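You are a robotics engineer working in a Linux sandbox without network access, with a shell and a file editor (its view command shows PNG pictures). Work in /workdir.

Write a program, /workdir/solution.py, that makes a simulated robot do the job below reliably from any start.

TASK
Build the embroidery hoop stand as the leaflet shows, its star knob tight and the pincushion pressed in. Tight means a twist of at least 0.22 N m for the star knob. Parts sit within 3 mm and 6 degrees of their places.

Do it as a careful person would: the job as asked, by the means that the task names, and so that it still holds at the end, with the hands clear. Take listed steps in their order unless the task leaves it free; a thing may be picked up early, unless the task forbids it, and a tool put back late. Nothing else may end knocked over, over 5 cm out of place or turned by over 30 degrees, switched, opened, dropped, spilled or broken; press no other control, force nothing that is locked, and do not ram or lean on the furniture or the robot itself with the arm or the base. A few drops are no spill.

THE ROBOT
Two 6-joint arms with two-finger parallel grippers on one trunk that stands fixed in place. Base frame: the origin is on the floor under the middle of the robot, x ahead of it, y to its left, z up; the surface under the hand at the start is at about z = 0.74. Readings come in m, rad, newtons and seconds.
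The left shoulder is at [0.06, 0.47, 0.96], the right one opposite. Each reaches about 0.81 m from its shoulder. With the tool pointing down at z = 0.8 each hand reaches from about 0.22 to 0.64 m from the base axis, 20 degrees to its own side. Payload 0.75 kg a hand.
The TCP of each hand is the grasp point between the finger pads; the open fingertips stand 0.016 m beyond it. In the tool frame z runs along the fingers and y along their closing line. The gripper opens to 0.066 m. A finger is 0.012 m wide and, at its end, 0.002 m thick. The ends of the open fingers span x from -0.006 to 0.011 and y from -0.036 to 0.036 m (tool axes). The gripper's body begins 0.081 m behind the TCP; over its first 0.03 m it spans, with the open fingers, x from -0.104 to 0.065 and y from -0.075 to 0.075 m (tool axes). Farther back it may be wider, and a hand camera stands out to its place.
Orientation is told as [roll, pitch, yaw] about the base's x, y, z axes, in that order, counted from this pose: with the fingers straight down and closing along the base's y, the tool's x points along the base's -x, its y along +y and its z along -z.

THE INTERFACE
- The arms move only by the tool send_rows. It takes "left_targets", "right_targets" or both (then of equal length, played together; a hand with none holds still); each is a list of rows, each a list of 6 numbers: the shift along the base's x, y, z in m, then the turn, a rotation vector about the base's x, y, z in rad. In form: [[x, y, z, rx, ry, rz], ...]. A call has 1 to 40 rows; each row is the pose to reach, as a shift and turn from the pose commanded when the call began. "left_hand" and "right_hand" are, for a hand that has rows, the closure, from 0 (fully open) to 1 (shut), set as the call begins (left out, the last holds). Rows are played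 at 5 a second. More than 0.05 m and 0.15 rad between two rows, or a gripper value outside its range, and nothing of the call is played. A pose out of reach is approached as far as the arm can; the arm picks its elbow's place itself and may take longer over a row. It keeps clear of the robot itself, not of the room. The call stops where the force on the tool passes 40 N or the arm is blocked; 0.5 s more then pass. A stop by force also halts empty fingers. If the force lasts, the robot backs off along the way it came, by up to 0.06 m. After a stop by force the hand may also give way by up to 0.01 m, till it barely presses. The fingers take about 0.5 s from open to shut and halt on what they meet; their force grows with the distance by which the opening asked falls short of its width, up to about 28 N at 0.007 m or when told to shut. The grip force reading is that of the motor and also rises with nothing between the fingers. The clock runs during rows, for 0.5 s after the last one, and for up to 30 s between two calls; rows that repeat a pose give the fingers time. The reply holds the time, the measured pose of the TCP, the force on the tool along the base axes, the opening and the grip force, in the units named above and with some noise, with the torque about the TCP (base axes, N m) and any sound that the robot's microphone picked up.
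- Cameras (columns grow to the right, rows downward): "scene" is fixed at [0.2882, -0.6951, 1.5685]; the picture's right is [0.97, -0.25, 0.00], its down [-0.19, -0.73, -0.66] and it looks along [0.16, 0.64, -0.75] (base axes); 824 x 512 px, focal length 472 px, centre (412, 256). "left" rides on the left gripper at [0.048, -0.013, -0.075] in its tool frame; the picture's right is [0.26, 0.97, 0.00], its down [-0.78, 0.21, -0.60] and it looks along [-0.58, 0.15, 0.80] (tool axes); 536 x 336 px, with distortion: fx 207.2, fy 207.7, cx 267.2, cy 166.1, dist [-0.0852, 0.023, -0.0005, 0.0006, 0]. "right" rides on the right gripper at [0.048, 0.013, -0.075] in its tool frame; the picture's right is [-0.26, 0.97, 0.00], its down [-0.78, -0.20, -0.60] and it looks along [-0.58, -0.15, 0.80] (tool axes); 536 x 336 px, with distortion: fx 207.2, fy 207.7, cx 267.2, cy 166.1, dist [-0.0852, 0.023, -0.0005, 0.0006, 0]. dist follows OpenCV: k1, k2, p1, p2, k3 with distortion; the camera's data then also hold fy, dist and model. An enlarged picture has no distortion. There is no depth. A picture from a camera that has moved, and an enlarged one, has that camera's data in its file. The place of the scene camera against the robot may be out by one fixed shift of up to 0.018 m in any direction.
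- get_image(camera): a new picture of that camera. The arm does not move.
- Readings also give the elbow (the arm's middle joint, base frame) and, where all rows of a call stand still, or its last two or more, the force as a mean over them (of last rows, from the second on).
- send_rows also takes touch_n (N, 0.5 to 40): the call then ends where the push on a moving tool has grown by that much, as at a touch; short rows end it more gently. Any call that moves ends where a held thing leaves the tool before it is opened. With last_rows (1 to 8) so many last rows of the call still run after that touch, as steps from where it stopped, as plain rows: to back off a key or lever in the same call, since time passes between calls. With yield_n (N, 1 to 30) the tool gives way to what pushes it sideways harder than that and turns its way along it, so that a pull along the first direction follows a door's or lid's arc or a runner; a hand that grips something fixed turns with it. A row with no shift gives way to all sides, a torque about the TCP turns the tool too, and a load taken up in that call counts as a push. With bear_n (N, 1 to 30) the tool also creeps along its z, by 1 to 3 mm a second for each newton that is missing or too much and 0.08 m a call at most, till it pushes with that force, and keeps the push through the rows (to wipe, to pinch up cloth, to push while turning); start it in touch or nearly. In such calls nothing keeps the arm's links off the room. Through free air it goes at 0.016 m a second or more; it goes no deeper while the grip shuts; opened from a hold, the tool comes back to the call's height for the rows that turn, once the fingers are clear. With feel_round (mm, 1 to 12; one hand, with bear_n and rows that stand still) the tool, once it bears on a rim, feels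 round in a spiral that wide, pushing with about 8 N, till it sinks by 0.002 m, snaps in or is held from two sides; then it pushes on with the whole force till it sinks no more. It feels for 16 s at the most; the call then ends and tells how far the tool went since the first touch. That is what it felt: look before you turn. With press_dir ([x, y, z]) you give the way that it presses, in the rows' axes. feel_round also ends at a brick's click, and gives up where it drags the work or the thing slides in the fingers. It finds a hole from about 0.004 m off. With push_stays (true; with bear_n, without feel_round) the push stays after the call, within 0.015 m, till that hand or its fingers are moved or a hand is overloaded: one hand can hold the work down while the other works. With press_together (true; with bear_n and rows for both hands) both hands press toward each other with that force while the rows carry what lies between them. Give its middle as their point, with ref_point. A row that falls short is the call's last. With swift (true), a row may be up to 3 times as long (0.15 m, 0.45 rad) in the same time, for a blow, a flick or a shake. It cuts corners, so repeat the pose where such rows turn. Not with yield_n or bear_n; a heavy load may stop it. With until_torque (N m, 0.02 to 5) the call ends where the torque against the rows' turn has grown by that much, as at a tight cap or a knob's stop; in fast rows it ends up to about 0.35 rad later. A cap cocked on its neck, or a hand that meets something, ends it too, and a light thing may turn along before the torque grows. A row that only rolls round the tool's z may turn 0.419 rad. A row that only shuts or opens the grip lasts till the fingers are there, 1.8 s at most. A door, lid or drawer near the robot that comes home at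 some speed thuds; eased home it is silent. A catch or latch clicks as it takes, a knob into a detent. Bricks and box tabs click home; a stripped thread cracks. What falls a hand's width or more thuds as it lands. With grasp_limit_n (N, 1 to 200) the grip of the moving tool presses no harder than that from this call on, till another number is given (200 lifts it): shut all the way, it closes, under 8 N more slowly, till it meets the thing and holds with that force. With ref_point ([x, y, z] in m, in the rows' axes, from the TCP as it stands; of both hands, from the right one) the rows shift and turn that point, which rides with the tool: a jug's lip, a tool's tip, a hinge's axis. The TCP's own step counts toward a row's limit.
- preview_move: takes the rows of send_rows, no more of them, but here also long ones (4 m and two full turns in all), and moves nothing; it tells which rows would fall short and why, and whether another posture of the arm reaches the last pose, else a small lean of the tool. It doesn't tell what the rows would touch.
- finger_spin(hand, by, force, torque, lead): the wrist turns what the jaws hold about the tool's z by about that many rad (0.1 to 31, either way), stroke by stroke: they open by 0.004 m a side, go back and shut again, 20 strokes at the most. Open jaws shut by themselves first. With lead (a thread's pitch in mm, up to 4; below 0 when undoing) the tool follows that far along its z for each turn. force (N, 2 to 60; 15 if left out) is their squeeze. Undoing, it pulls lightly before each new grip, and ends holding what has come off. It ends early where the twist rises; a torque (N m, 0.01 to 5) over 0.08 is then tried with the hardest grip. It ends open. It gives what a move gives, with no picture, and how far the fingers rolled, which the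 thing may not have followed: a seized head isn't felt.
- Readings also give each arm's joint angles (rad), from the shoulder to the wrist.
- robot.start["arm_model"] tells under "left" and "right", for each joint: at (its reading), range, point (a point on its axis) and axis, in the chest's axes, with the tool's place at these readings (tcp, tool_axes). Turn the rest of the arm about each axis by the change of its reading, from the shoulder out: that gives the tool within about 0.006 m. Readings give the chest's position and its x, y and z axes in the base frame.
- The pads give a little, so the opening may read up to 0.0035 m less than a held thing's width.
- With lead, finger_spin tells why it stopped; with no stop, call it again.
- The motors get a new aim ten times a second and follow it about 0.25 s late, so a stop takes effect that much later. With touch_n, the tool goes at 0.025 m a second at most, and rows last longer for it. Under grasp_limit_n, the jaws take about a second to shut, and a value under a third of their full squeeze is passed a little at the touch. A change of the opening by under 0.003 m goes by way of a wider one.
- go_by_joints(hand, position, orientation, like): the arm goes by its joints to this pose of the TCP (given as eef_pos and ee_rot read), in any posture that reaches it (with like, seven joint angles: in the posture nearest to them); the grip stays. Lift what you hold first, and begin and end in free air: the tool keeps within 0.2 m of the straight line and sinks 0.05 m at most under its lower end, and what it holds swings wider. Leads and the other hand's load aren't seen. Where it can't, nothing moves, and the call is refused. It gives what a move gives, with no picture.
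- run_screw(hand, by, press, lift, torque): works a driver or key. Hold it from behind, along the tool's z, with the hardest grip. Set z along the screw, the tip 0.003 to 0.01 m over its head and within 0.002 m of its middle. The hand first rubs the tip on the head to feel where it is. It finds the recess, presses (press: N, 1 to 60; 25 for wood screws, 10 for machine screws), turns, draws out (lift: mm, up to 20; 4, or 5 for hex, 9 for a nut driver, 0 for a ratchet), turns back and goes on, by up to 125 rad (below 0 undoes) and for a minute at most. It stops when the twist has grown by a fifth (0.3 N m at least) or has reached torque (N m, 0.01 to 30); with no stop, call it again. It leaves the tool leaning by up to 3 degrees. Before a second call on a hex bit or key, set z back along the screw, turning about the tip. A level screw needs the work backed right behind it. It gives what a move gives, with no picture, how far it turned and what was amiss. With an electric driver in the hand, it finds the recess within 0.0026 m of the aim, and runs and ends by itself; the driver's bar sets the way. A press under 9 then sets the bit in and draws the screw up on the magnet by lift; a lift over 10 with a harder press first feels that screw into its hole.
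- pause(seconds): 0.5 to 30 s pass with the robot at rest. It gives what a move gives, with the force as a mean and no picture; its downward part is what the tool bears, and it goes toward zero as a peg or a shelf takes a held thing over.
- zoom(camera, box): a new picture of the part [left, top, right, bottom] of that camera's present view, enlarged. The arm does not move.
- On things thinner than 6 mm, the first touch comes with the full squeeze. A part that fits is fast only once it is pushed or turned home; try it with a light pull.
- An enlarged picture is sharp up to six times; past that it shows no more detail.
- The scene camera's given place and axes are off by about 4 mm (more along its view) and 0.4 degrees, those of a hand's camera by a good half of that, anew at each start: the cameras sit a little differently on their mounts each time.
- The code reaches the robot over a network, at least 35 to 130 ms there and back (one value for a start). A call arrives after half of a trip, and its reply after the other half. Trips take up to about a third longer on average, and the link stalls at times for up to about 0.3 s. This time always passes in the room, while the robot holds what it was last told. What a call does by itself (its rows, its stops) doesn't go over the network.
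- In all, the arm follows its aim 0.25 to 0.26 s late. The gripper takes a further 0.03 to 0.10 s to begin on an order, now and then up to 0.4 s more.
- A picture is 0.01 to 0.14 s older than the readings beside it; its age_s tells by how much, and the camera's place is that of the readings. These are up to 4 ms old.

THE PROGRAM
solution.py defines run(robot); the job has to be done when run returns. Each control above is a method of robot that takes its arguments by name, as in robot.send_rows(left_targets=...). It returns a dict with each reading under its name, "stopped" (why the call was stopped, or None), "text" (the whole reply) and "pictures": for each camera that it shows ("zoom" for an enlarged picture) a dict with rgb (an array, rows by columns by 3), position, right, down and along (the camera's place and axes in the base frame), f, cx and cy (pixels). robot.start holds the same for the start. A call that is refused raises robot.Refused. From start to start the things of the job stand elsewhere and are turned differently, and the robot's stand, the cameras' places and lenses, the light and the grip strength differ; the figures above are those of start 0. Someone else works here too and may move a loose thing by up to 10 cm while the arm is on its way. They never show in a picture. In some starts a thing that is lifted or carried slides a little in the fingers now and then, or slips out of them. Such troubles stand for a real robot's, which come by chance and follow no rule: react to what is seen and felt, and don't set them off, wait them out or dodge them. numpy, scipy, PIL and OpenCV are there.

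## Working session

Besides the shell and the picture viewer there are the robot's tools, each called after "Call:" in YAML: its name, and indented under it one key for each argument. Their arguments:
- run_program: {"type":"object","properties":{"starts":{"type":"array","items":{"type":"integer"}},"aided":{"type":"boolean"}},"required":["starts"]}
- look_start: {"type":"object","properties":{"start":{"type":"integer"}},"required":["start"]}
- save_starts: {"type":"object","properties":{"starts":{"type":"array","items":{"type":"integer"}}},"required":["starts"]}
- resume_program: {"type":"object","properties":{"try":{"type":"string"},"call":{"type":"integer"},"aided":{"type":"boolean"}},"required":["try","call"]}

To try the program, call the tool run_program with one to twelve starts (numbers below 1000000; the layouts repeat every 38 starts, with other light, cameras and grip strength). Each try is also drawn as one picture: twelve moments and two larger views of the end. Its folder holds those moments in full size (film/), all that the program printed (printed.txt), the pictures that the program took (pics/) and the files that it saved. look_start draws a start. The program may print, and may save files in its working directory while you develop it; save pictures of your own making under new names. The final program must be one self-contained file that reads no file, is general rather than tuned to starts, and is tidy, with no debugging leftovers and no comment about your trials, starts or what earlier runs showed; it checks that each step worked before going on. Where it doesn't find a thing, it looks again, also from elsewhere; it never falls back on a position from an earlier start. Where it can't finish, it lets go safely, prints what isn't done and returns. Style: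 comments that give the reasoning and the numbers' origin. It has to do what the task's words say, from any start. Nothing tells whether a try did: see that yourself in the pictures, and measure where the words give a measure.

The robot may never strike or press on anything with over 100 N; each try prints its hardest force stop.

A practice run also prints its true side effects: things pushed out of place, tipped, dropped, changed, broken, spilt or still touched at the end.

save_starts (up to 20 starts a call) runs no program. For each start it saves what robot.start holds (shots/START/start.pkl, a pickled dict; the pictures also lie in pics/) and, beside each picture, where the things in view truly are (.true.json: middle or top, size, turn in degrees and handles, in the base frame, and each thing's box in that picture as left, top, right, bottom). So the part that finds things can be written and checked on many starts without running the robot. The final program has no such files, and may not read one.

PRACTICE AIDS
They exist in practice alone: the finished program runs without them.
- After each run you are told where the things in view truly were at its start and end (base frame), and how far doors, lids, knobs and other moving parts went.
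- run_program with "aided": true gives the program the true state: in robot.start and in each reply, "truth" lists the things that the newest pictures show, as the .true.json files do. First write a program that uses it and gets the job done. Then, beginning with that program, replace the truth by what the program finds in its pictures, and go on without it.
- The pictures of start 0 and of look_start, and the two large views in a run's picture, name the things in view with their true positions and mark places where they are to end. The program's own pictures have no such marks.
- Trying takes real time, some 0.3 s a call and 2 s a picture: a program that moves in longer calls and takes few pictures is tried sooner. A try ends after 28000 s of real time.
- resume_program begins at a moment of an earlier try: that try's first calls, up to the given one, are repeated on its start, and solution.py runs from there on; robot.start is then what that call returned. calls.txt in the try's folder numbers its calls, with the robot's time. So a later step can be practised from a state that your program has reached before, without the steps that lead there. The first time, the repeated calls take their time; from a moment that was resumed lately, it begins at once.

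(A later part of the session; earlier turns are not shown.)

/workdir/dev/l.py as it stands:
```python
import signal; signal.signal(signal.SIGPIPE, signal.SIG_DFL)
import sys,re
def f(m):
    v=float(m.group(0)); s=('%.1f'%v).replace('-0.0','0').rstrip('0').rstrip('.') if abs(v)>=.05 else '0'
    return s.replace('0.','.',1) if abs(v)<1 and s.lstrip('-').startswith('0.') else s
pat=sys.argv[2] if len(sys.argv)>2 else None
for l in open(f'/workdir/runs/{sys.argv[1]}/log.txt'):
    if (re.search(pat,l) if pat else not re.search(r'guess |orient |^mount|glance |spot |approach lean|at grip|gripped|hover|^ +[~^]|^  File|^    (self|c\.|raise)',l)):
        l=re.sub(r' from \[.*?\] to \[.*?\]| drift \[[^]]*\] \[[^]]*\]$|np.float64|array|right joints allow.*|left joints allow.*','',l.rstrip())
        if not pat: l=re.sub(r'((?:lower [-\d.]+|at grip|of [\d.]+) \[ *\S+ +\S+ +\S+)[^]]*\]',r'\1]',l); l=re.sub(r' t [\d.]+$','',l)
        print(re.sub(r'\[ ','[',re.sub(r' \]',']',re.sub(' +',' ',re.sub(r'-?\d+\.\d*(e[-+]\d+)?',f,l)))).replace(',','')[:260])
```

```bash
cd /workdir && python dev/l.py 039_start73 . | grep -v "orient\|guess" | grep "==\|TROUBLE\|slide" | cut -c1-100 | head -40; python dev/l.py 039_start72 . | grep -v "orient\|guess\|approach" | sed -n '/carry pale/,/TROUBLE/p' | cut -c1-130
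```

```text
slide [-.1 .1 0 0 0 0] cost 10.9 reach [.6 .6] ['pincushion' 'dark arm']
== carry pincushion cost .1 right tilt 0 gates call 320 t 715.8
slide [-.1 .1 0 0 0 0] cost 6.9 reach [.6 .6] ['dark arm']
== carry dark arm cost 1.5 left tilt 0 call 344 t 762.2
slide [-.1 .1 0 0 0 0] cost 2.9 reach [.6 .6] []
== drag 1 right tilt 20 call 355 t 790.6
== carry spool cost 0 right tilt 0 gates call 366 t 815.4
== press 20 .1 right tilt 0 call 392 t 864.5
== carry column cost .6 right tilt 20 gates call 409 t 905.4
== carry dark arm cost .4 left tilt 0 gates call 442 t 962.2
== carry pale arm cost .7 left tilt 10 gates call 470 t 1011.4
== carry washer cost 1.1 right tilt 20 gates call 516 t 1088.7
TROUBLE the jaws shut to 0 mm on the washer t 1107.4
v57== carry washer cost 1.1 right tilt 10 gates call 545 t 1150.8
== carry knob cost .3 right tilt 10 gates call 570 t 1201.1
== tighten .1 left height 7.8 call 594 t 1242.7
== tighten .1 left height 6.7 call 616 t 1281.8
== tighten .1 left height 5.6 call 637 t 1319.1
== tighten .1 left height 4.5 call 659 t 1359.3
== tighten .1 left height 3.4 call 680 t 1397.2
== tighten .1 left height 2.3 call 701 t 1435.7
== tighten .1 left height 1.2 call 722 t 1473.7
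== tighten .1 left height .1 call 745 t 1513
== square [.2 .2] .8 left tilt 10 call 764 t 1548.3
== carry leg cost 1 right tilt 30 gates call 764 t 1548.3
== carry leg cost .5 right tilt 20 gates call 788 t 1596.8
== carry leg cost .1 right tilt 10 gates call 809 t 1633.9
== carry leg cost 0 right tilt 0 gates call 831 t 1672.1
== carry inner hoop cost .2 left tilt 0 gates call 854 t 1714.4
== carry outer hoop cost .7 right tilt 10 gates call 878 t 1754.9
== clamp -.1 call 906 t 1809.5
== carry pale arm cost .7 left tilt 10 gates call 211 t 385.5
v29 glance pale arm [84.5 135.2 84.5 135.2] drift [-.2 .2 0 0 0 0] moved [.4 -.4 0 0 0 -.1]
 at grip [-.3 -.6 -.2 -.4 .3 -.2] open 54
 gripped 30.8 of 32 [-.3 -.7 -.2 -.4 .3 -.1] t 397.8
 spot 1.5 [0 -.2 .1]
v30 watch WIDE off [-.7 .7 43.3 -.4 -.3 .1] sup [.7 .8 .8 .8] slid .3
 hover [-.4 1 29.5] F [-3.4 2.5 -1.5] w 30.8 t 410.3
v31 watch off [-.7 1.1 29.5 .9 0 -.2] sup [.7 .8 .7 .8] slid .2
 peck 24 [-1.4 .4 19.8] F [-1.6 .3 -.6] w 30.8 t 415
v32 watch off [-1.5 .4 19.7 .2 .5 -.2] sup [.7 .8 .7 .8] slid .2
 peck 14 [1.1 -.8 14] F [-3.9 2 1.8] w 30.8 t 418.2
 wriggle [-.5 2.1 7] F [2.6 -2.6 -2] w 30.8 t 422.6
v33 watch off [-.7 2.9 7.7 -.5 .3 .9] sup [.7 .8 .8 .8] slid .2
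 peck 7 [-.1 -.7 7.2] F [-4.5 4.3 1.7] w 30.8 t 428.7
 wriggle [-.2 -.8 5.9] F [-1 1 2.2] w 30.8 t 433.1
v34 watch off [.1 -1 7.9 -3.5 -.2 -.2] sup [.7 .8 .8 .8] slid .2
v35 watch off [-.2 -1.1 15.6 -4 -.1 -.6] sup [.7 .7 .7 .8] slid .4
 peck 14 [1.6 -.2 13.8] F [2.3 -1.4 2.1] w 30.8 t 442
 wriggle [2.9 -1.8 13.8] F [2.6 -2.2 1.7] w 30.8 t 446.4
v36 watch off [3.5 -2.3 13.7 .6 -1.1 0] sup [.6 .8 .8 .8] slid .5
 peck 14 [-.5 1.1 9.4] F [-1.2 1.2 -1.2] w 30.8 t 452.4
v37 watch off [-.4 1.2 9.5 -.8 .6 -.5] sup [.7 .8 .8 .8] slid .3
 peck 7 [-.1 -.6 6.7] F [-6 4.1 2.8] w 30.8 t 457.1
 wriggle [1.3 -2 6.6] F [4.1 -2.4 2.1] w 30.8 t 461.4
v38 watch off [.4 -.8 6.3 0 -.2 -.1] sup [.6 .8 .8 .8] slid .3
 peck 7 [-.4 .2 6.4] F [-4.2 3 2.3] w 30.8 t 464.5
 wriggle [1.1 -1.4 6] F [2.7 -3 3.1] w 30.8 t 468.9
v39 watch off [1.1 -1.5 6.5 -.6 -.3 2.8] sup [.6 .8 .8 .8] slid .1
 peck 7 [-.8 .3 6.6] F [-4 4.3 1.7] w 30.8 t 471.9
 wriggle [.3 -1.3 6.5] F [2.1 -2.1 3.3] w 30.8 t 476.3
v40 watch off [.4 -2.6 7.1 -.5 -.5 -.5] sup [.6 .8 .8 .8] slid .2
 peck 7 [-.6 -1 6.8] F [-4.1 4 2.6] w 30.8 t 479.4
 wriggle [.5 -.9 6.8] F [-1.2 1.7 5] w 30.8 t 483.8
v41 watch off [.5 -1 7.1 -.6 -.4 0] sup [.6 .8 .7 .8] slid 0
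 peck 7 [-.1 -.9 7] F [-1.6 1 4.1] w 30.8 t 486.9
 wriggle [.3 -1.4 7] F [-1.5 1.8 2.9] w 30.8 t 491.2
v42 watch off [.5 -1.6 7.3 -1 -.2 0] sup [.6 .8 .8 .8] slid .2
 peck 7 [1.3 -.4 7.1] F [-1.3 2.4 3.2] w 30.8 t 494.3
 wriggle [-.5 .4 2.5] F [-1.8 1.4 -1.3] w 30.8 t 498.7
v43 watch off [-.6 .3 3.8 -3 0 -.3] sup [.6 .8 .7 .8] slid .1
TROUBLE the pale arm does not go on t 498.7
== carry pale arm cost 1.6 left tilt 10 call 283 t 506.8
 down [1.4 -.4 .6] F [-4 1.9 .4] w 30.8 t 521.7
== carry pale arm cost .7 left tilt 0 gates call 288 t 524.8
v44 glance pale arm [79.3 128 79.3 128] drift [.1 -.2 0 0 .1 0] moved [-.3 .4 0 0 -.1 -.1]
 at grip [1.6 -.4 2.1 0 -.4 -.1] open 54
 at grip [-.5 .1 .3 .2 .2 .1] open 54
 gripped 30.9 of 32 [-1.4 .6 .3 .4 .4 -.1] t 543.1
 spot 1.8 [-.2 -.1 .1]
v45 watch WIDE off [-.6 -.1 45.2 .1 .6 .1] sup [.8 .8 .8 .7] slid .3
 hover [-.4 1.3 29.8] F [-3.3 4.6 -.9] w 30.9 t 564.6
v46 watch off [-1 1.5 29.3 .5 0 0] sup [.8 .7 .7 .7] slid .3
 peck 24 [-1 1.3 18.1] F [-1.4 1.3 -1.6] w 30.9 t 567.8
v47 watch off [-1.2 1.4 18 .8 .6 -.3] sup [.8 .7 .7 .7] slid .2
 peck 14 [-.7 0 11.9] F [-2.9 1.6 .3] w 30.9 t 571
 wriggle [-.4 3.1 6.8] F [.8 -1 -2.2] w 30.9 t 575.3
v48 watch off [.2 2.6 7.7 2.4 .5 -.4] sup [.7 .8 .7 .7] slid 1.1
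 peck 7 [.4 -.5 6.9] F [2.9 -3.9 1.9] w 30.9 t 581.4
 wriggle [-.7 .5 1.1] F [-3.3 3.8 -3.3] w 30.9 t 585.8
v49 watch off [-.3 .3 .8 .8 .7 -.1] sup [.8 .7 .7 .7] slid .7
v50 watch WIDE off [-.2 .1 .1 .8 .1 .3] sup [.7 .8 .7 .7] slid .3
== carry washer cost 3.3 left tilt 40 gates call 322 t 589.3
v51 glance washer [76.7 90.6 76.7 90.6] drift [.5 -.3 0 -.2 -.2 0] moved [-1.1 .7 0 .1 .1 5.5]
 at grip [-.4 -.1 1.9 0 -.1 -.1] open 49
 at grip [.3 .2 1.4 0 -.2 0] open 49
 gripped 25.9 of 27.2 [.5 .5 1.4 .3 -.4 -.1] t 603.6
 spot 2.3 [-.2 -.1 .1]
v52 watch WIDE off [-.5 -.8 30.2 1.1 2.3 0] sup [.8 .7 .7 .8] slid .3
 hover [.7 -.1 21.6] F [.4 -.7 -2] w 25.9 t 612.6
v53 watch off [1 0 21.5 .2 1 0] sup [.8 .7 .7 .8] slid .2
 peck 17.2 [-.3 1.1 11.7] F [1.3 -.9 -2.8] w 25.9 t 617.4
v54 watch off [-.2 .8 11.6 .5 .5 0] sup [.8 .7 .7 .8] slid .3
 sink 0 [-.3 .8 5.9] F [-2.6 -.3 -1.6] w 25.9 t 619.5
 sink 0 [-.1 .8 -.1] F [-.3 .6 -2.3] w 25.9 t 621.1
v55 watch WIDE off [0 .6 -.3 .7 -1.1 0] sup [.8 .7 .7 .8] slid .2
== carry knob cost 2.2 right tilt 40 gates call 346 t 624
v56 glance knob [81.6 178.5 81.6 178.5] drift [-1.5 .3 -5 -.1 .4 0] moved [.4 -.4 .1 0 0 1]
 at grip [1.2 -.3 .4 -.2 -.5 .1] open 58
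 gripped 37 of 37 [1.5 -.1 .8 -.1 -.6 .2] t 638.6
 spot 1.5 [0 .2 .1]
v57 watch WIDE off [-1.8 1 13.7 -3.1 .6 0] sup [.7 .7 .7 .8] slid .9
 hover [-2.1 -.2 5.2] F [-1.2 -2.2 -2] w 37 t 662.5
v58 watch off [-2.1 -.2 4.4 -.1 .4 0] sup [.7 .6 .8 .8] slid .2
 peck 4 [-.1 -.3 2.6] F [1.3 5.2 .5] w 37 t 665.6
 wriggle [-.7 .1 .3] F [2.7 6.7 -.8] w 36.6 t 670
v59 watch off [.3 0 .5 -2.4 .1 0] sup [.7 .6 .8 .8] slid .3
v60 watch WIDE off [-.4 .2 .3 -1.3 .4 0] sup [.7 .7 .7 .7] slid .1
== tighten 0 left height 7.8 call 370 t 673.8
v61 glance knob [69.3 504.9 65.8 97.7] drift [0 .1 -.9 -.1 -.4 0] moved [-.1 -.2 .1 0 .1 -.1]
 at grip [.8 -.7 1.1 .2 0 .1] open 59
 gripped 36.8 of 37 [.6 -.9 1.1 .2 0 0] t 696
 twist q6 -2637 tq 14 F [1.4 -1.1 10.5] [.5 -1 22.9] w 36.7 t 697
 twist q6 -2091 tq 10 F [.4 -1 11.2] [-.1 -1.2 22.9] w 36.7 t 698.4
 twist q6 -1543 tq 11 F [-5.1 3.7 7.5] [-1.1 -1.1 22.6] w 36.7 t 699.7
 twist q6 -994 tq 15 F [5.1 -3.5 11.8] [-1.5 -.6 22.4] w 36.8 t 701.1
 twist q6 -443 tq 15 F [-.7 .3 11.5] [-1.7 0 22.1] w 36.7 t 702.6
 twist q6 105 tq 16 F [-.1 .4 11.1] [-1.2 .8 22.1] w 36.7 t 704
 twist q6 656 tq 12 F [.2 .1 10.1] [-.7 1.4 21.9] w 36.5 t 705.3
 twist q6 1206 tq 19 F [-.6 .4 10.2] [.1 1.7 21.6] w 36.5 t 706.7
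 twist q6 1759 tq 17 F [-3.8 4.9 6.7] [.8 1.5 21.4] w 36.5 t 708.1
 twist q6 2303 tq 10 F [-1.3 2.3 6.4] [1.3 .7 21.1] w 36.5 t 709.5
 twist q6 2737 tq 11 F [1.3 -.6 7.2] [1.3 -.2 21.1] w 36.6 t 710.8
== tighten 0 left height 6.7 call 392 t 715.3
v62 glance knob [66.5 516.9 57.7 98.2] drift [.2 .1 -.9 -.1 -.1 0] moved [-.6 -.3 .1 0 0 -.1]
 at grip [.1 -.9 .6 .1 .3 -.1] open 59
 gripped 36.5 of 37 [-.2 -.7 .6 .2 .3 -.2] t 733.7
 twist q6 -2633 tq 13 F [.4 -1.6 10.2] [-.1 -.8 22.4] w 36.5 t 734.6
 twist q6 -2085 tq 11 F [1.4 -1.5 9.2] [-.5 -1 22.2] w 36.4 t 736
 twist q6 -1534 tq 17 F [.8 -1.3 8.9] [-.7 -.9 22.1] w 36.4 t 737.4
 twist q6 -988 tq 13 F [-4.1 3.5 8] [-1.2 -.7 22] w 36.2 t 738.8
 twist q6 -438 tq 18 F [-3.9 4.2 8.3] [-1.4 -.2 21.8] w 36.2 t 740.1
 twist q6 115 tq 12 F [-4.2 4 8.5] [-1.3 .3 21.9] w 36.2 t 741.5
 twist q6 660 tq 12 F [-2.7 3.1 7.4] [-1 .6 21.7] w 36.1 t 742.9
 twist q6 1209 tq 14 F [-.8 .5 6.2] [-.5 .8 21.3] w 36.1 t 744.2
 twist q6 1758 tq 12 F [-4.7 4.5 7] [-.1 .6 21.1] w 36.1 t 745.6
 twist q6 2309 tq 9 F [1.5 -1.2 7.8] [.2 .2 20.9] w 36.1 t 747
 twist q6 2735 tq 12 F [.9 -.3 8.4] [.3 -.1 20.8] w 36.1 t 748.4
== tighten 0 left height 5.6 call 413 t 752.9
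v63 glance knob [69 492.7 64.8 95.9] drift [.3 .3 -.9 0 -.2 0] moved [-.7 -.6 .1 0 .1 -.1]
 at grip [.3 0 1.8 .1 .2 -.2] open 59
 gripped 36.9 of 37 [.1 .2 1.8 .2 .2 -.2] t 771.4
 twist q6 -2634 tq 13 F [1 -.7 9.5] [.2 .2 23.6] w 36.9 t 772.4
 twist q6 -2084 tq 13 F [1 -2.1 11] [.4 -.1 23.5] w 36.9 t 773.8
 twist q6 -1534 tq 13 F [5.3 -6.5 11] [.4 -.4 23.3] w 36.9 t 775.2
 twist q6 -984 tq 17 F [4.9 -4.4 9.9] [0 -.4 23.3] w 36.9 t 776.5
 twist q6 -436 tq 12 F [-3.3 3.4 5.8] [-.3 -.5 23.2] w 36.9 t 777.9
 twist q6 117 tq 11 F [-4 2.6 6.8] [-.5 -.4 23.1] w 36.9 t 779.3
 twist q6 668 tq 13 F [2.4 -1.7 9] [-.7 -.2 22.9] w 36.9 t 780.7
 twist q6 1219 tq 16 F [1.5 -1.6 9.1] [-.6 .1 22.6] w 36.9 t 782
 twist q6 1768 tq 11 F [-.2 -.7 9] [-.5 .3 22.4] w 36.9 t 783.4
 twist q6 2318 tq 17 F [1.7 -1.2 7] [-.3 .5 22.3] w 36.9 t 784.8
 twist q6 2743 tq 15 F [.6 -.2 7.3] [-.1 .5 22.1] w 36.9 t 786.2
== tighten 0 left height 4.5 call 434 t 790.5
v64 glance knob [67.8 499.7 63.5 96.5] drift [-.1 .1 -.9 0 -.1 0] moved [.2 -.3 .1 0 .1 -.1]
 at grip [.4 -.2 1.2 .3 .1 .1] open 59
 gripped 36.4 of 37 [0 0 1.2 .4 .2 .1] t 808.9
 twist q6 -2644 tq 8 F [1 -1.5 7.9] [.1 -.1 23] w 36.4 t 809.8
 twist q6 -2093 tq 14 F [2.5 -2.7 8.2] [-.1 -.3 22.8] w 36.5 t 811.2
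 twist q6 -1543 tq 11 F [1 -1.9 9.1] [-.3 -.4 22.9] w 36.5 t 812.6
 twist q6 -992 tq 13 F [.8 -.6 8.4] [-.5 -.2 22.7] w 36.4 t 814
 twist q6 -446 tq 15 F [1.3 -1.1 9.7] [-.6 0 22.5] w 36.4 t 815.3
 twist q6 106 tq 18 F [2.5 -1.6 9.5] [-.5 .3 22.4] w 36.3 t 816.7
 twist q6 656 tq 14 F [.4 -1.1 7.1] [-.2 .6 22.3] w 36.3 t 818.1
 twist q6 1206 tq 20 F [1.3 -.9 6.1] [.1 .5 22.1] w 36.3 t 819.4
 twist q6 1354 tq 18 F [-.2 -.1 6.4] [.1 .5 22.1] w 36.3 t 820.4
 twist q6 1906 tq 14 F [2 -2.2 8.1] [.4 .2 21.8] w 36 t 821.9
 twist q6 2457 tq 12 F [1.3 -.2 7.7] [.3 -.1 21.5] w 36 t 823.3
 twist q6 2742 tq 13 F [5.7 -5.6 8] [.3 -.1 21.5] w 36 t 824.5
== tighten 0 left height 3.4 call 456 t 829
v65 glance knob [67.8 479.7 60.4 102.7] drift [0 0 -1 0 -.1 0] moved [-.1 .1 .1 0 0 0]
 at grip [.6 -.6 1.3 .1 .1 .2] open 59
 gripped 36.9 of 37 [.6 -.5 1.3 .2 0 .2] t 847.5
 twist q6 -2639 tq 12 F [5.3 -5.3 9.7] [.5 -.6 23.2] w 36.9 t 848.5
 twist q6 -2095 tq 10 F [1 -1.8 11.2] [0 -.8 22.9] w 36.9 t 849.8
 twist q6 -1541 tq 11 F [-.2 -.2 9.2] [-.3 -.8 22.9] w 36.6 t 851.2
 twist q6 -995 tq 17 F [.4 -.4 9.2] [-.7 -.5 22.7] w 36.6 t 852.6
 twist q6 -441 tq 11 F [.7 -1 8.8] [-1 0 22.2] w 36.6 t 854
 twist q6 106 tq 15 F [-3.2 3.8 8.8] [-.8 .6 22.1] w 36.6 t 855.4
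 twist q6 654 tq 17 F [-3.2 3.6 7.8] [-.5 1.1 22.2] w 36.6 t 856.7
 twist q6 1204 tq 12 F [.1 -.5 6.8] [.1 1.2 22] w 36.6 t 858.1
 twist q6 1757 tq 16 F [.6 -1.1 7.2] [.7 .8 22] w 36.4 t 859.5
 twist q6 2302 tq 15 F [.7 -1.9 6.8] [1.1 .3 21.9] w 36.4 t 860.8
 twist q6 2739 tq 8 F [1.6 .2 7] [1.1 -.2 21.8] w 36.4 t 862.2
== tighten 0 left height 2.3 call 477 t 866.7
v66 glance knob [67.3 477.2 60.8 94.9] drift [.1 .1 -.6 0 -.1 0] moved [-.2 -.3 0 0 0 0]
 at grip [.6 -.2 2.9 0 -.2 -.1] open 58
 at grip [.5 -.3 -.3 .1 0 .2] open 58
 gripped 36.5 of 37 [.2 -.5 -.3 .1 .1 .1] t 887.1
 twist q6 -2642 tq 13 F [.7 -1.8 8.8] [.1 -.7 21.6] w 36.5 t 888
 twist q6 -2090 tq 10 F [.4 -1 9.4] [-.5 -.9 21.3] w 36.4 t 889.4
 twist q6 -1544 tq 12 F [.3 -.6 10] [-1.1 -.8 21.1] w 36.4 t 890.8
 twist q6 -992 tq 15 F [-4.6 3.5 8.2] [-1.4 -.5 20.8] w 36.4 t 892.1
 twist q6 -442 tq 12 F [-.8 1.6 6.6] [-1.5 .2 20.6] w 36.1 t 893.5
 twist q6 107 tq 16 F [-3.9 3.4 6.5] [-1.1 1 20.5] w 36.1 t 894.9
 twist q6 651 tq 16 F [-3.6 3.2 5.8] [-.6 1.4 20.4] w 36 t 896.3
 twist q6 1203 tq 17 F [-4 3.5 6.8] [0 1.4 20.2] w 36 t 897.6
 twist q6 1753 tq 14 F [.7 .2 6.6] [.7 1.1 20] w 36 t 899
 twist q6 2309 tq 12 F [4.7 -3.7 8.7] [1.2 .4 19.8] w 36 t 900.4
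 twist q6 2738 tq 13 F [3.8 -5 8.6] [1.2 -.1 19.7] w 36 t 901.8
== tighten 0 left height 1.2 call 499 t 906.3
v67 glance knob [66.5 484 54.4 102.3] drift [.3 .2 -.6 .1 -.1 0] moved [-.7 -.3 0 0 0 0]
 at grip [.5 -.9 1.8 -.1 0 0] open 59
 gripped 36.3 of 37 [.2 -.4 1.8 .1 0 0] t 924.5
 twist q6 -2639 tq 17 F [.2 -.8 8.5] [.2 -.5 23.7] w 36.3 t 925.4
 twist q6 -2090 tq 13 F [.8 -.4 9.4] [-.2 -.8 23.5] w 36.3 t 926.8
 twist q6 -1537 tq 10 F [.3 -.1 8.6] [-.8 -.7 23.1] w 36.3 t 928.2
 twist q6 -984 tq 13 F [.7 -.8 9] [-1.2 -.5 23] w 36.3 t 929.6
 twist q6 -441 tq 14 F [.9 -.7 8.9] [-1.5 0 22.8] w 36.3 t 930.9
 twist q6 111 tq 14 F [-4.3 4.6 7.6] [-1.2 .6 22.9] w 36.3 t 932.3
 twist q6 658 tq 17 F [-4.4 3.4 7.3] [-.9 1.1 22.8] w 36.5 t 933.7
 twist q6 1208 tq 21 F [1.5 -.3 7.4] [-.4 1.4 22.6] w 36.5 t 935.1
 twist q6 1360 tq 18 F [1 -.3 7.9] [-.6 1.5 22.4] w 36.5 t 936
 twist q6 1909 tq 17 F [1.2 -.6 8] [0 1.4 22.2] w 36.5 t 937.4
 twist q6 2457 tq 21 F [5.2 -4.7 8.8] [.5 .9 22.1] w 36.5 t 938.8
 twist q6 2606 tq 24 F [5 -4.3 10] [.7 .7 22.1] w 36.5 t 939.8
 twist q6 2734 tq 28 F [5.6 -4.9 8.5] [.7 .5 22.1] w 36.5 t 940.5
== tighten 0 left height .1 call 522 t 944.8
v68 glance knob [66.4 499.5 60 93.4] drift [.3 .2 -.8 .1 .1 .1] moved [-.8 -.5 0 0 0 -.4]
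 at grip [-.4 .1 2 .1 .1 0] open 59
 gripped 36.8 of 37 [-.1 .1 2.1 .1 .1 -.1] t 963.3
 twist q6 -2641 tq 9 F [.5 -1.6 6.9] [-.1 .1 23.7] w 36.2 t 964.3
 twist q6 -2097 tq 38 F [5.2 -3.8 8.9] [.4 .3 22.9] w 35.8 t 965.7
 twist q6 -1945 tq 45 F [5.1 -4.6 8.4] [.4 .4 22.8] w 35.8 t 966.7
 twist q6 -1807 tq 60 F [4 -4.1 8.4] [.7 .6 22.7] w 35.8 t 967.7
 spot 2.9 [-.2 -.1 .1]
v69 watch WIDE off [-.5 .1 .8 .9 -1.9 0] sup [.7 .7 .7 .8] slid .6
== square [-2.2 -3.7] .9 left tilt 10 call 539 t 976.5
v70 glance pale arm [67.3 497.9 67.1 104.6] drift [.2 -.1 -.3 0 .1 0] moved [-.5 .3 0 0 0 -.2]
 at grip [-.3 .8 .7 .5 .3 .1] open 54
 gripped 30.7 of 32 [-.1 .9 .7 .5 .3 0] t 990.8
 eased [-4.5 2.5 .8] -.2
 spot 2.3 [-.2 -.1 .1]
v71 watch WIDE off [0 .8 .5 -.7 -1.8 0] sup [.7 .6 .7 .7] slid 2.6
slide [0 -.1 0 0 0 0] cost 3.9 reach [.6 .7] []
== drag .9 left tilt 10 call 551 t 1003.7
v72 glance pale arm [73.3 491.3 68.7 102.6] drift [0 0 -.4 0 .1 0] moved [-.1 .1 0 0 0 -.1]
 at grip [0 .2 .7 .3 .3 -.1] open 54
 gripped 31.2 of 32 [-.2 .5 .7 .5 .4 -.1] t 1015.2
 dragged [7.1 11.5 -.4 0 -.3 1.1] [-4.9 7.2 -1.9]
 dragged [6 3.7 -.4 0 -.3 1.6] [5.6 .4 .5]
 dragged [6 3.4 -.4 0 -.3 1.9] [9.8 -3.4 -.7]
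 dragged [.6 -.2 -.4 0 -.3 1.9] [9.3 -2.6 -1.1]
v73 glance pale arm [66.6 509.8 60 104] drift [-.1 -.4 -1.2 .1 -.1 -.1] moved [.2 .9 0 0 .1 .9]
== square [-1.3 -2.3] .9 left tilt 10 call 564 t 1029.1
v74 glance pale arm [69 481.7 58.2 96.8] drift [.1 -.1 -1.2 0 -.1 0] moved [-.2 .3 .1 0 0 .2]
 at grip [0 .2 1.2 .2 .2 -.1] open 54
 gripped 30.7 of 32 [-.1 .5 1.2 .3 .2 -.1] t 1038.9
 eased [-2 1.7 -1] -.2
 spot 2.6 [-.2 -.1 .1]
v75 watch WIDE off [0 .5 .5 -.7 -1.9 0] sup [.7 .6 .7 .8] slid 1.2
== square [-.9 -1.4] 1 left tilt 10 call 576 t 1050.1
v76 glance pale arm [72.9 495.3 67.2 103.7] drift [.1 -.1 -.9 0 .1 0] moved [-.2 .3 .1 0 0 -.1]
 at grip [-.5 -.3 2.5 .2 .5 -.1] open 54
 at grip [.1 .5 -.2 .5 .4 .1] open 54
 gripped 31.1 of 32 [-.5 1.1 -.5 .7 .6 .1] t 1063.3
 eased [.1 .8 .5] -.2
 spot 2.3 [-.2 -.1 .1]
v77 watch WIDE off [-.1 .7 .5 -.6 -1.8 0] sup [.7 .7 .7 .8] slid .7
== square [.2 .3] .9 left tilt 10 call 588 t 1070.4
== carry leg cost 1.8 left tilt 30 gates call 588 t 1070.4
v78 glance leg [76.6 67.6 76.6 67.6] drift [.1 -.3 .1 0 0 0] moved [-.1 .7 0 0 0 -.2]
 at grip [.1 .7 2.1 .4 .1 0] open 36
 gripped 12.6 of 14 [-.1 .2 2.1 .3 .2 0] t 1089.2
 spot 2.4 [-.2 -.1 .1]
v79 watch WIDE off [.8 -.9 40.6 -.3 -.4 0] sup [.5 .7 .8 .7] slid .5
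 hover [-.5 .5 16] F [-5.5 2.9 -2.1] w 12.6 t 1108.3
v80 watch off [-.3 .9 15.6 .2 -1 0] sup [.6 .8 .7 .7] slid .3
 peck 11 [1.1 0 9.2] F [1.4 -1 1.3] w 12.6 t 1113.1
 wriggle [-.1 1 4.7] F [1.5 .4 -1.6] w 12.6 t 1117.5
v81 watch off [.3 1 4.8 1 -.4 0] sup [.6 .8 .7 .7] slid .2
 sink 0 [1 .9 1.5] F [-2.8 1.7 -.5] w 12.6 t 1119.7
v82 watch WIDE off [-.3 .2 -1.4 .1 -.2 0] sup [.4 .7 .8 .7] slid .2
== carry leg cost 1.8 right tilt 40 gates call 614 t 1123.2
v83 glance leg [79.1 104.5 79.1 104.5] drift [-.1 .2 .7 -.1 .1 0] moved [.1 -.4 0 0 0 1.5]
 at grip [.2 -.2 1.9 .1 -.1 -.2] open 35
 gripped 12.7 of 14 [.1 0 1.8 .2 -.1 -.2] t 1135.6
 spot 2.3 [0 .2 .1]
v84 watch WIDE off [.7 -1.9 40.1 -1 .4 0] sup [.7 .7 .7 .8] slid .4
 hover [-.2 -.4 14.9] F [4.9 5.4 -.6] w 12.7 t 1155.2
v85 watch off [-.1 -.8 14 -.4 .2 0] sup [.7 .7 .7 .7] slid .2
 peck 11 [.9 -.7 9.6] F [-2.1 -3.1 0] w 12.7 t 1158.4
 wriggle [-2.9 -3 2.3] F [-5.6 -6.3 -.9] w 12.6 t 1162.8
v86 watch off [.1 -.4 2.4 2 -1.8 0] sup [.7 .8 .7 .7] slid .3
v87 watch WIDE off [.5 .4 -.8 -.6 -.2 0] sup [.7 .7 .7 .8] slid .5
== carry leg cost .5 right tilt 20 gates call 637 t 1167.1
v88 glance leg [77.4 71.5 77.4 71.5] drift [-.3 0 .5 0 .1 0] moved [.5 -.1 0 0 0 .1]
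 at grip [-1.2 .4 -.4 -.2 .6 .2] open 35
 gripped 12.8 of 14 [-.9 .2 -.3 -.2 .5 .3] t 1183.6
 spot 2.2 [.1 .3 .1]
v89 watch WIDE off [-3.2 2 42.2 .3 0 0] sup [.8 .7 .7 .7] slid 0
 hover [-.6 -1.9 15.9] F [-6.6 -9.8 -3.1] w 12.5 t 1193.4
v90 watch off [-.7 -1.8 16 -.3 .6 0] sup [.8 .7 .8 .6] slid .7
 peck 11 [-.2 -1 5.9] F [2.5 2.8 -.2] w 12.5 t 1196.7
v91 watch off [-.7 -.1 6 -.4 .7 0] sup [.8 .7 .7 .6] slid .2
 sink 0 [-.5 -1.4 .6] F [-3.4 -4 -.9] w 12.5 t 1198.9
v92 watch WIDE off [-.4 -.1 -.6 -.3 .2 0] sup [.8 .7 .7 .7] slid .4
slide [0 0 0 0 0 0] cost 2.2 reach [.6 .6] []
== carry leg cost .5 right tilt 20 gates call 659 t 1202.6
v93 glance leg [73.7 106.7 73.7 106.7] drift [-.1 .1 .9 0 0 0] moved [.2 -.2 0 0 0 .2]
 at grip [-.1 -1 .4 -.6 .4 0] open 35
 gripped 13 of 14 [.7 -1.1 .4 -.7 .1 .1] t 1220.6
 spot 2.3 [.1 .2 .1]
v94 watch WIDE off [-.5 4 42.8 0 -.4 0] sup [.7 .7 .7 .7] slid .8
 hover [-.4 .2 17.1] F [2.1 2.8 0] w 13 t 1233.3
v95 watch off [-1.1 -1.2 17.3 .1 -.2 0] sup [.8 .7 .7 .7] slid .5
 peck 11 [-.7 -1.1 9.3] F [-1.3 -1.3 1.5] w 13 t 1236.8
 wriggle [-2.8 -2.1 3.7] F [-.9 .4 -1.2] w 13 t 1241.2
v96 watch off [-.3 -.5 3.1 1.4 -2.4 0] sup [.7 .6 .7 .7] slid .4
 sink 0 [-.8 -1.8 .6] F [-2 -1.4 -.5] w 12.9 t 1243.4
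v97 watch WIDE off [-.3 1.2 -.4 -1.1 .1 0] sup [.8 .7 .7 .7] slid .4
== carry inner hoop cost .2 left tilt 0 gates call 683 t 1247
v98 glance inner hoop [72.9 407.4 72.9 407.4] drift [.2 -.1 -.6 0 0 0] moved [-.6 .2 0 0 0 0]
 at grip [.8 .5 2.6 .3 -.1 .1] open 29
 at grip [0 -.4 2.3 .1 .2 -.2] open 29
 at grip [-1.4 .5 -.9 .4 .7 .3] open 29
 gripped 6.5 of 7 [-1.2 .3 -.8 .3 .7 .3] t 1265.6
 spot 1.6 [-.1 -.2 .1]
v99 watch WIDE off [-3.1 .1 20.3 .3 1.2 1.7] sup [.8 .7 .7 .7] slid .1
 hover [.8 -.4 15.8] F [1.4 -1.7 -1] w 6.5 t 1283.4
v100 watch off [-.2 -.2 14.8 .1 .1 -.1] sup [.7 .8 .7 .7] slid .5
 peck 10 [-.3 .8 2.8] F [.3 -1.5 -1.3] w 6.5 t 1287
v101 watch off [-.2 1.4 2.5 1.1 .8 0] sup [.7 .8 .7 .7] slid .3
 sink 0 [-.3 1.4 -.4] F [-2.1 1.7 -1.1] w 6.5 t 1289.8
v102 watch WIDE off [-.2 .8 .2 -.1 .2 .4] sup [.7 .7 .7 .7] slid .2
== carry outer hoop cost 1 right tilt 20 gates call 708 t 1292.7
v103 glance outer hoop [79.7 133.4 79.7 133.4] drift [.1 .2 -.1 -.1 .2 0] moved [-.3 -.4 0 0 -.1 0]
 at grip [1 -.3 1.3 -.2 0 -.1] open 29
 gripped 5.6 of 6.2 [.3 -1.1 1.3 -.4 .2 0] t 1308.3
 spot 2.2 [.1 .2 .1]
v104 watch WIDE off [-3.1 2.2 27.9 .4 -.1 .7] sup [.7 .8 .7 .7] slid .5
 hover [-1.7 -.8 17.5] F [-3.2 -5.5 -2.5] w 5.5 t 1324.3
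v105 watch off [-2.2 -.8 17.4 -.6 .2 -1.1] sup [.7 .7 .7 .7] slid .2
 peck 11.2 [-.2 -.5 12.2] F [-4.7 -6.3 -1.9] w 5.6 t 1329.3
v106 watch off [-.5 -.5 12 -.1 0 1.7] sup [.6 .7 .7 .7] slid .3
v107 watch WIDE off [-.6 -.2 .1 .5 -.1 -.2] sup [.7 .8 .7 .7] slid .4
 spot -.8 [-.1 -.1 .2]
 spot .8 [-.1 .2 .2]
v108 watch WIDE off [-.5 -.1 -.3 0 .3 0] sup [.8 .7 .8 .7] slid .9
== clamp 0 call 735 t 1343.1
BUILT
VERDICT 13 colum .8 yaw 0 tilt 180; dark .6; pale .6; washe 1.5; spool 1.4; inner 1.5; outer 1.6; leg 1.2; leg 2.2; leg .8; leg .2
END 1359.9 calls 741 pics 217 cpu 138 09:44:54 mem 562
```

```bash
cd /workdir; ls; ls dev dev/src; wc -l dev/src/*
```

```text
dev
log.txt
pics
runs
shots
solution.py
src
start0
dev:
body.py
body2.py
body3.py
build.sh
cal1.py
cal10.py
cal2.pkl
cal2.py
cal3.py
cal4.py
cal5.py
cal6.py
cal7.py
cal8.py
cal9.py
col.pkl
common.py
d.py
det.py
devlib.py
draw.py
dry.py
dry.sh
dry2.py
e1.py
e10.py
e11.py
e12.py
e13.py
e14.py
e15.py
e2.py
e3.py
e4.py
e5.py
e6.py
e7.py
e8.py
e9.py
ed.py
fake.py
hue.py
ky.py
l.py
last.py
lib0.py
lie.py
lk.py
lk2.py
lk3.py
lk3.sh
lk4.py
m60.py
models.py
mont.py
o.sh
plot.py
q.py
raw.py
replay.py
res.py
res2.py
rp.sh
rp2.py
sag.py
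sl.py
solution_036.py
solution_037.py
sq.sh
src_021
src_023
src_024
src_025
src_026
src_031
src_037
st.py
t.py
t2.py
t3.py
top.py
tq.py
v.py
x.py
yaw.py
wc: 'dev/src/*': No such file or directory
```

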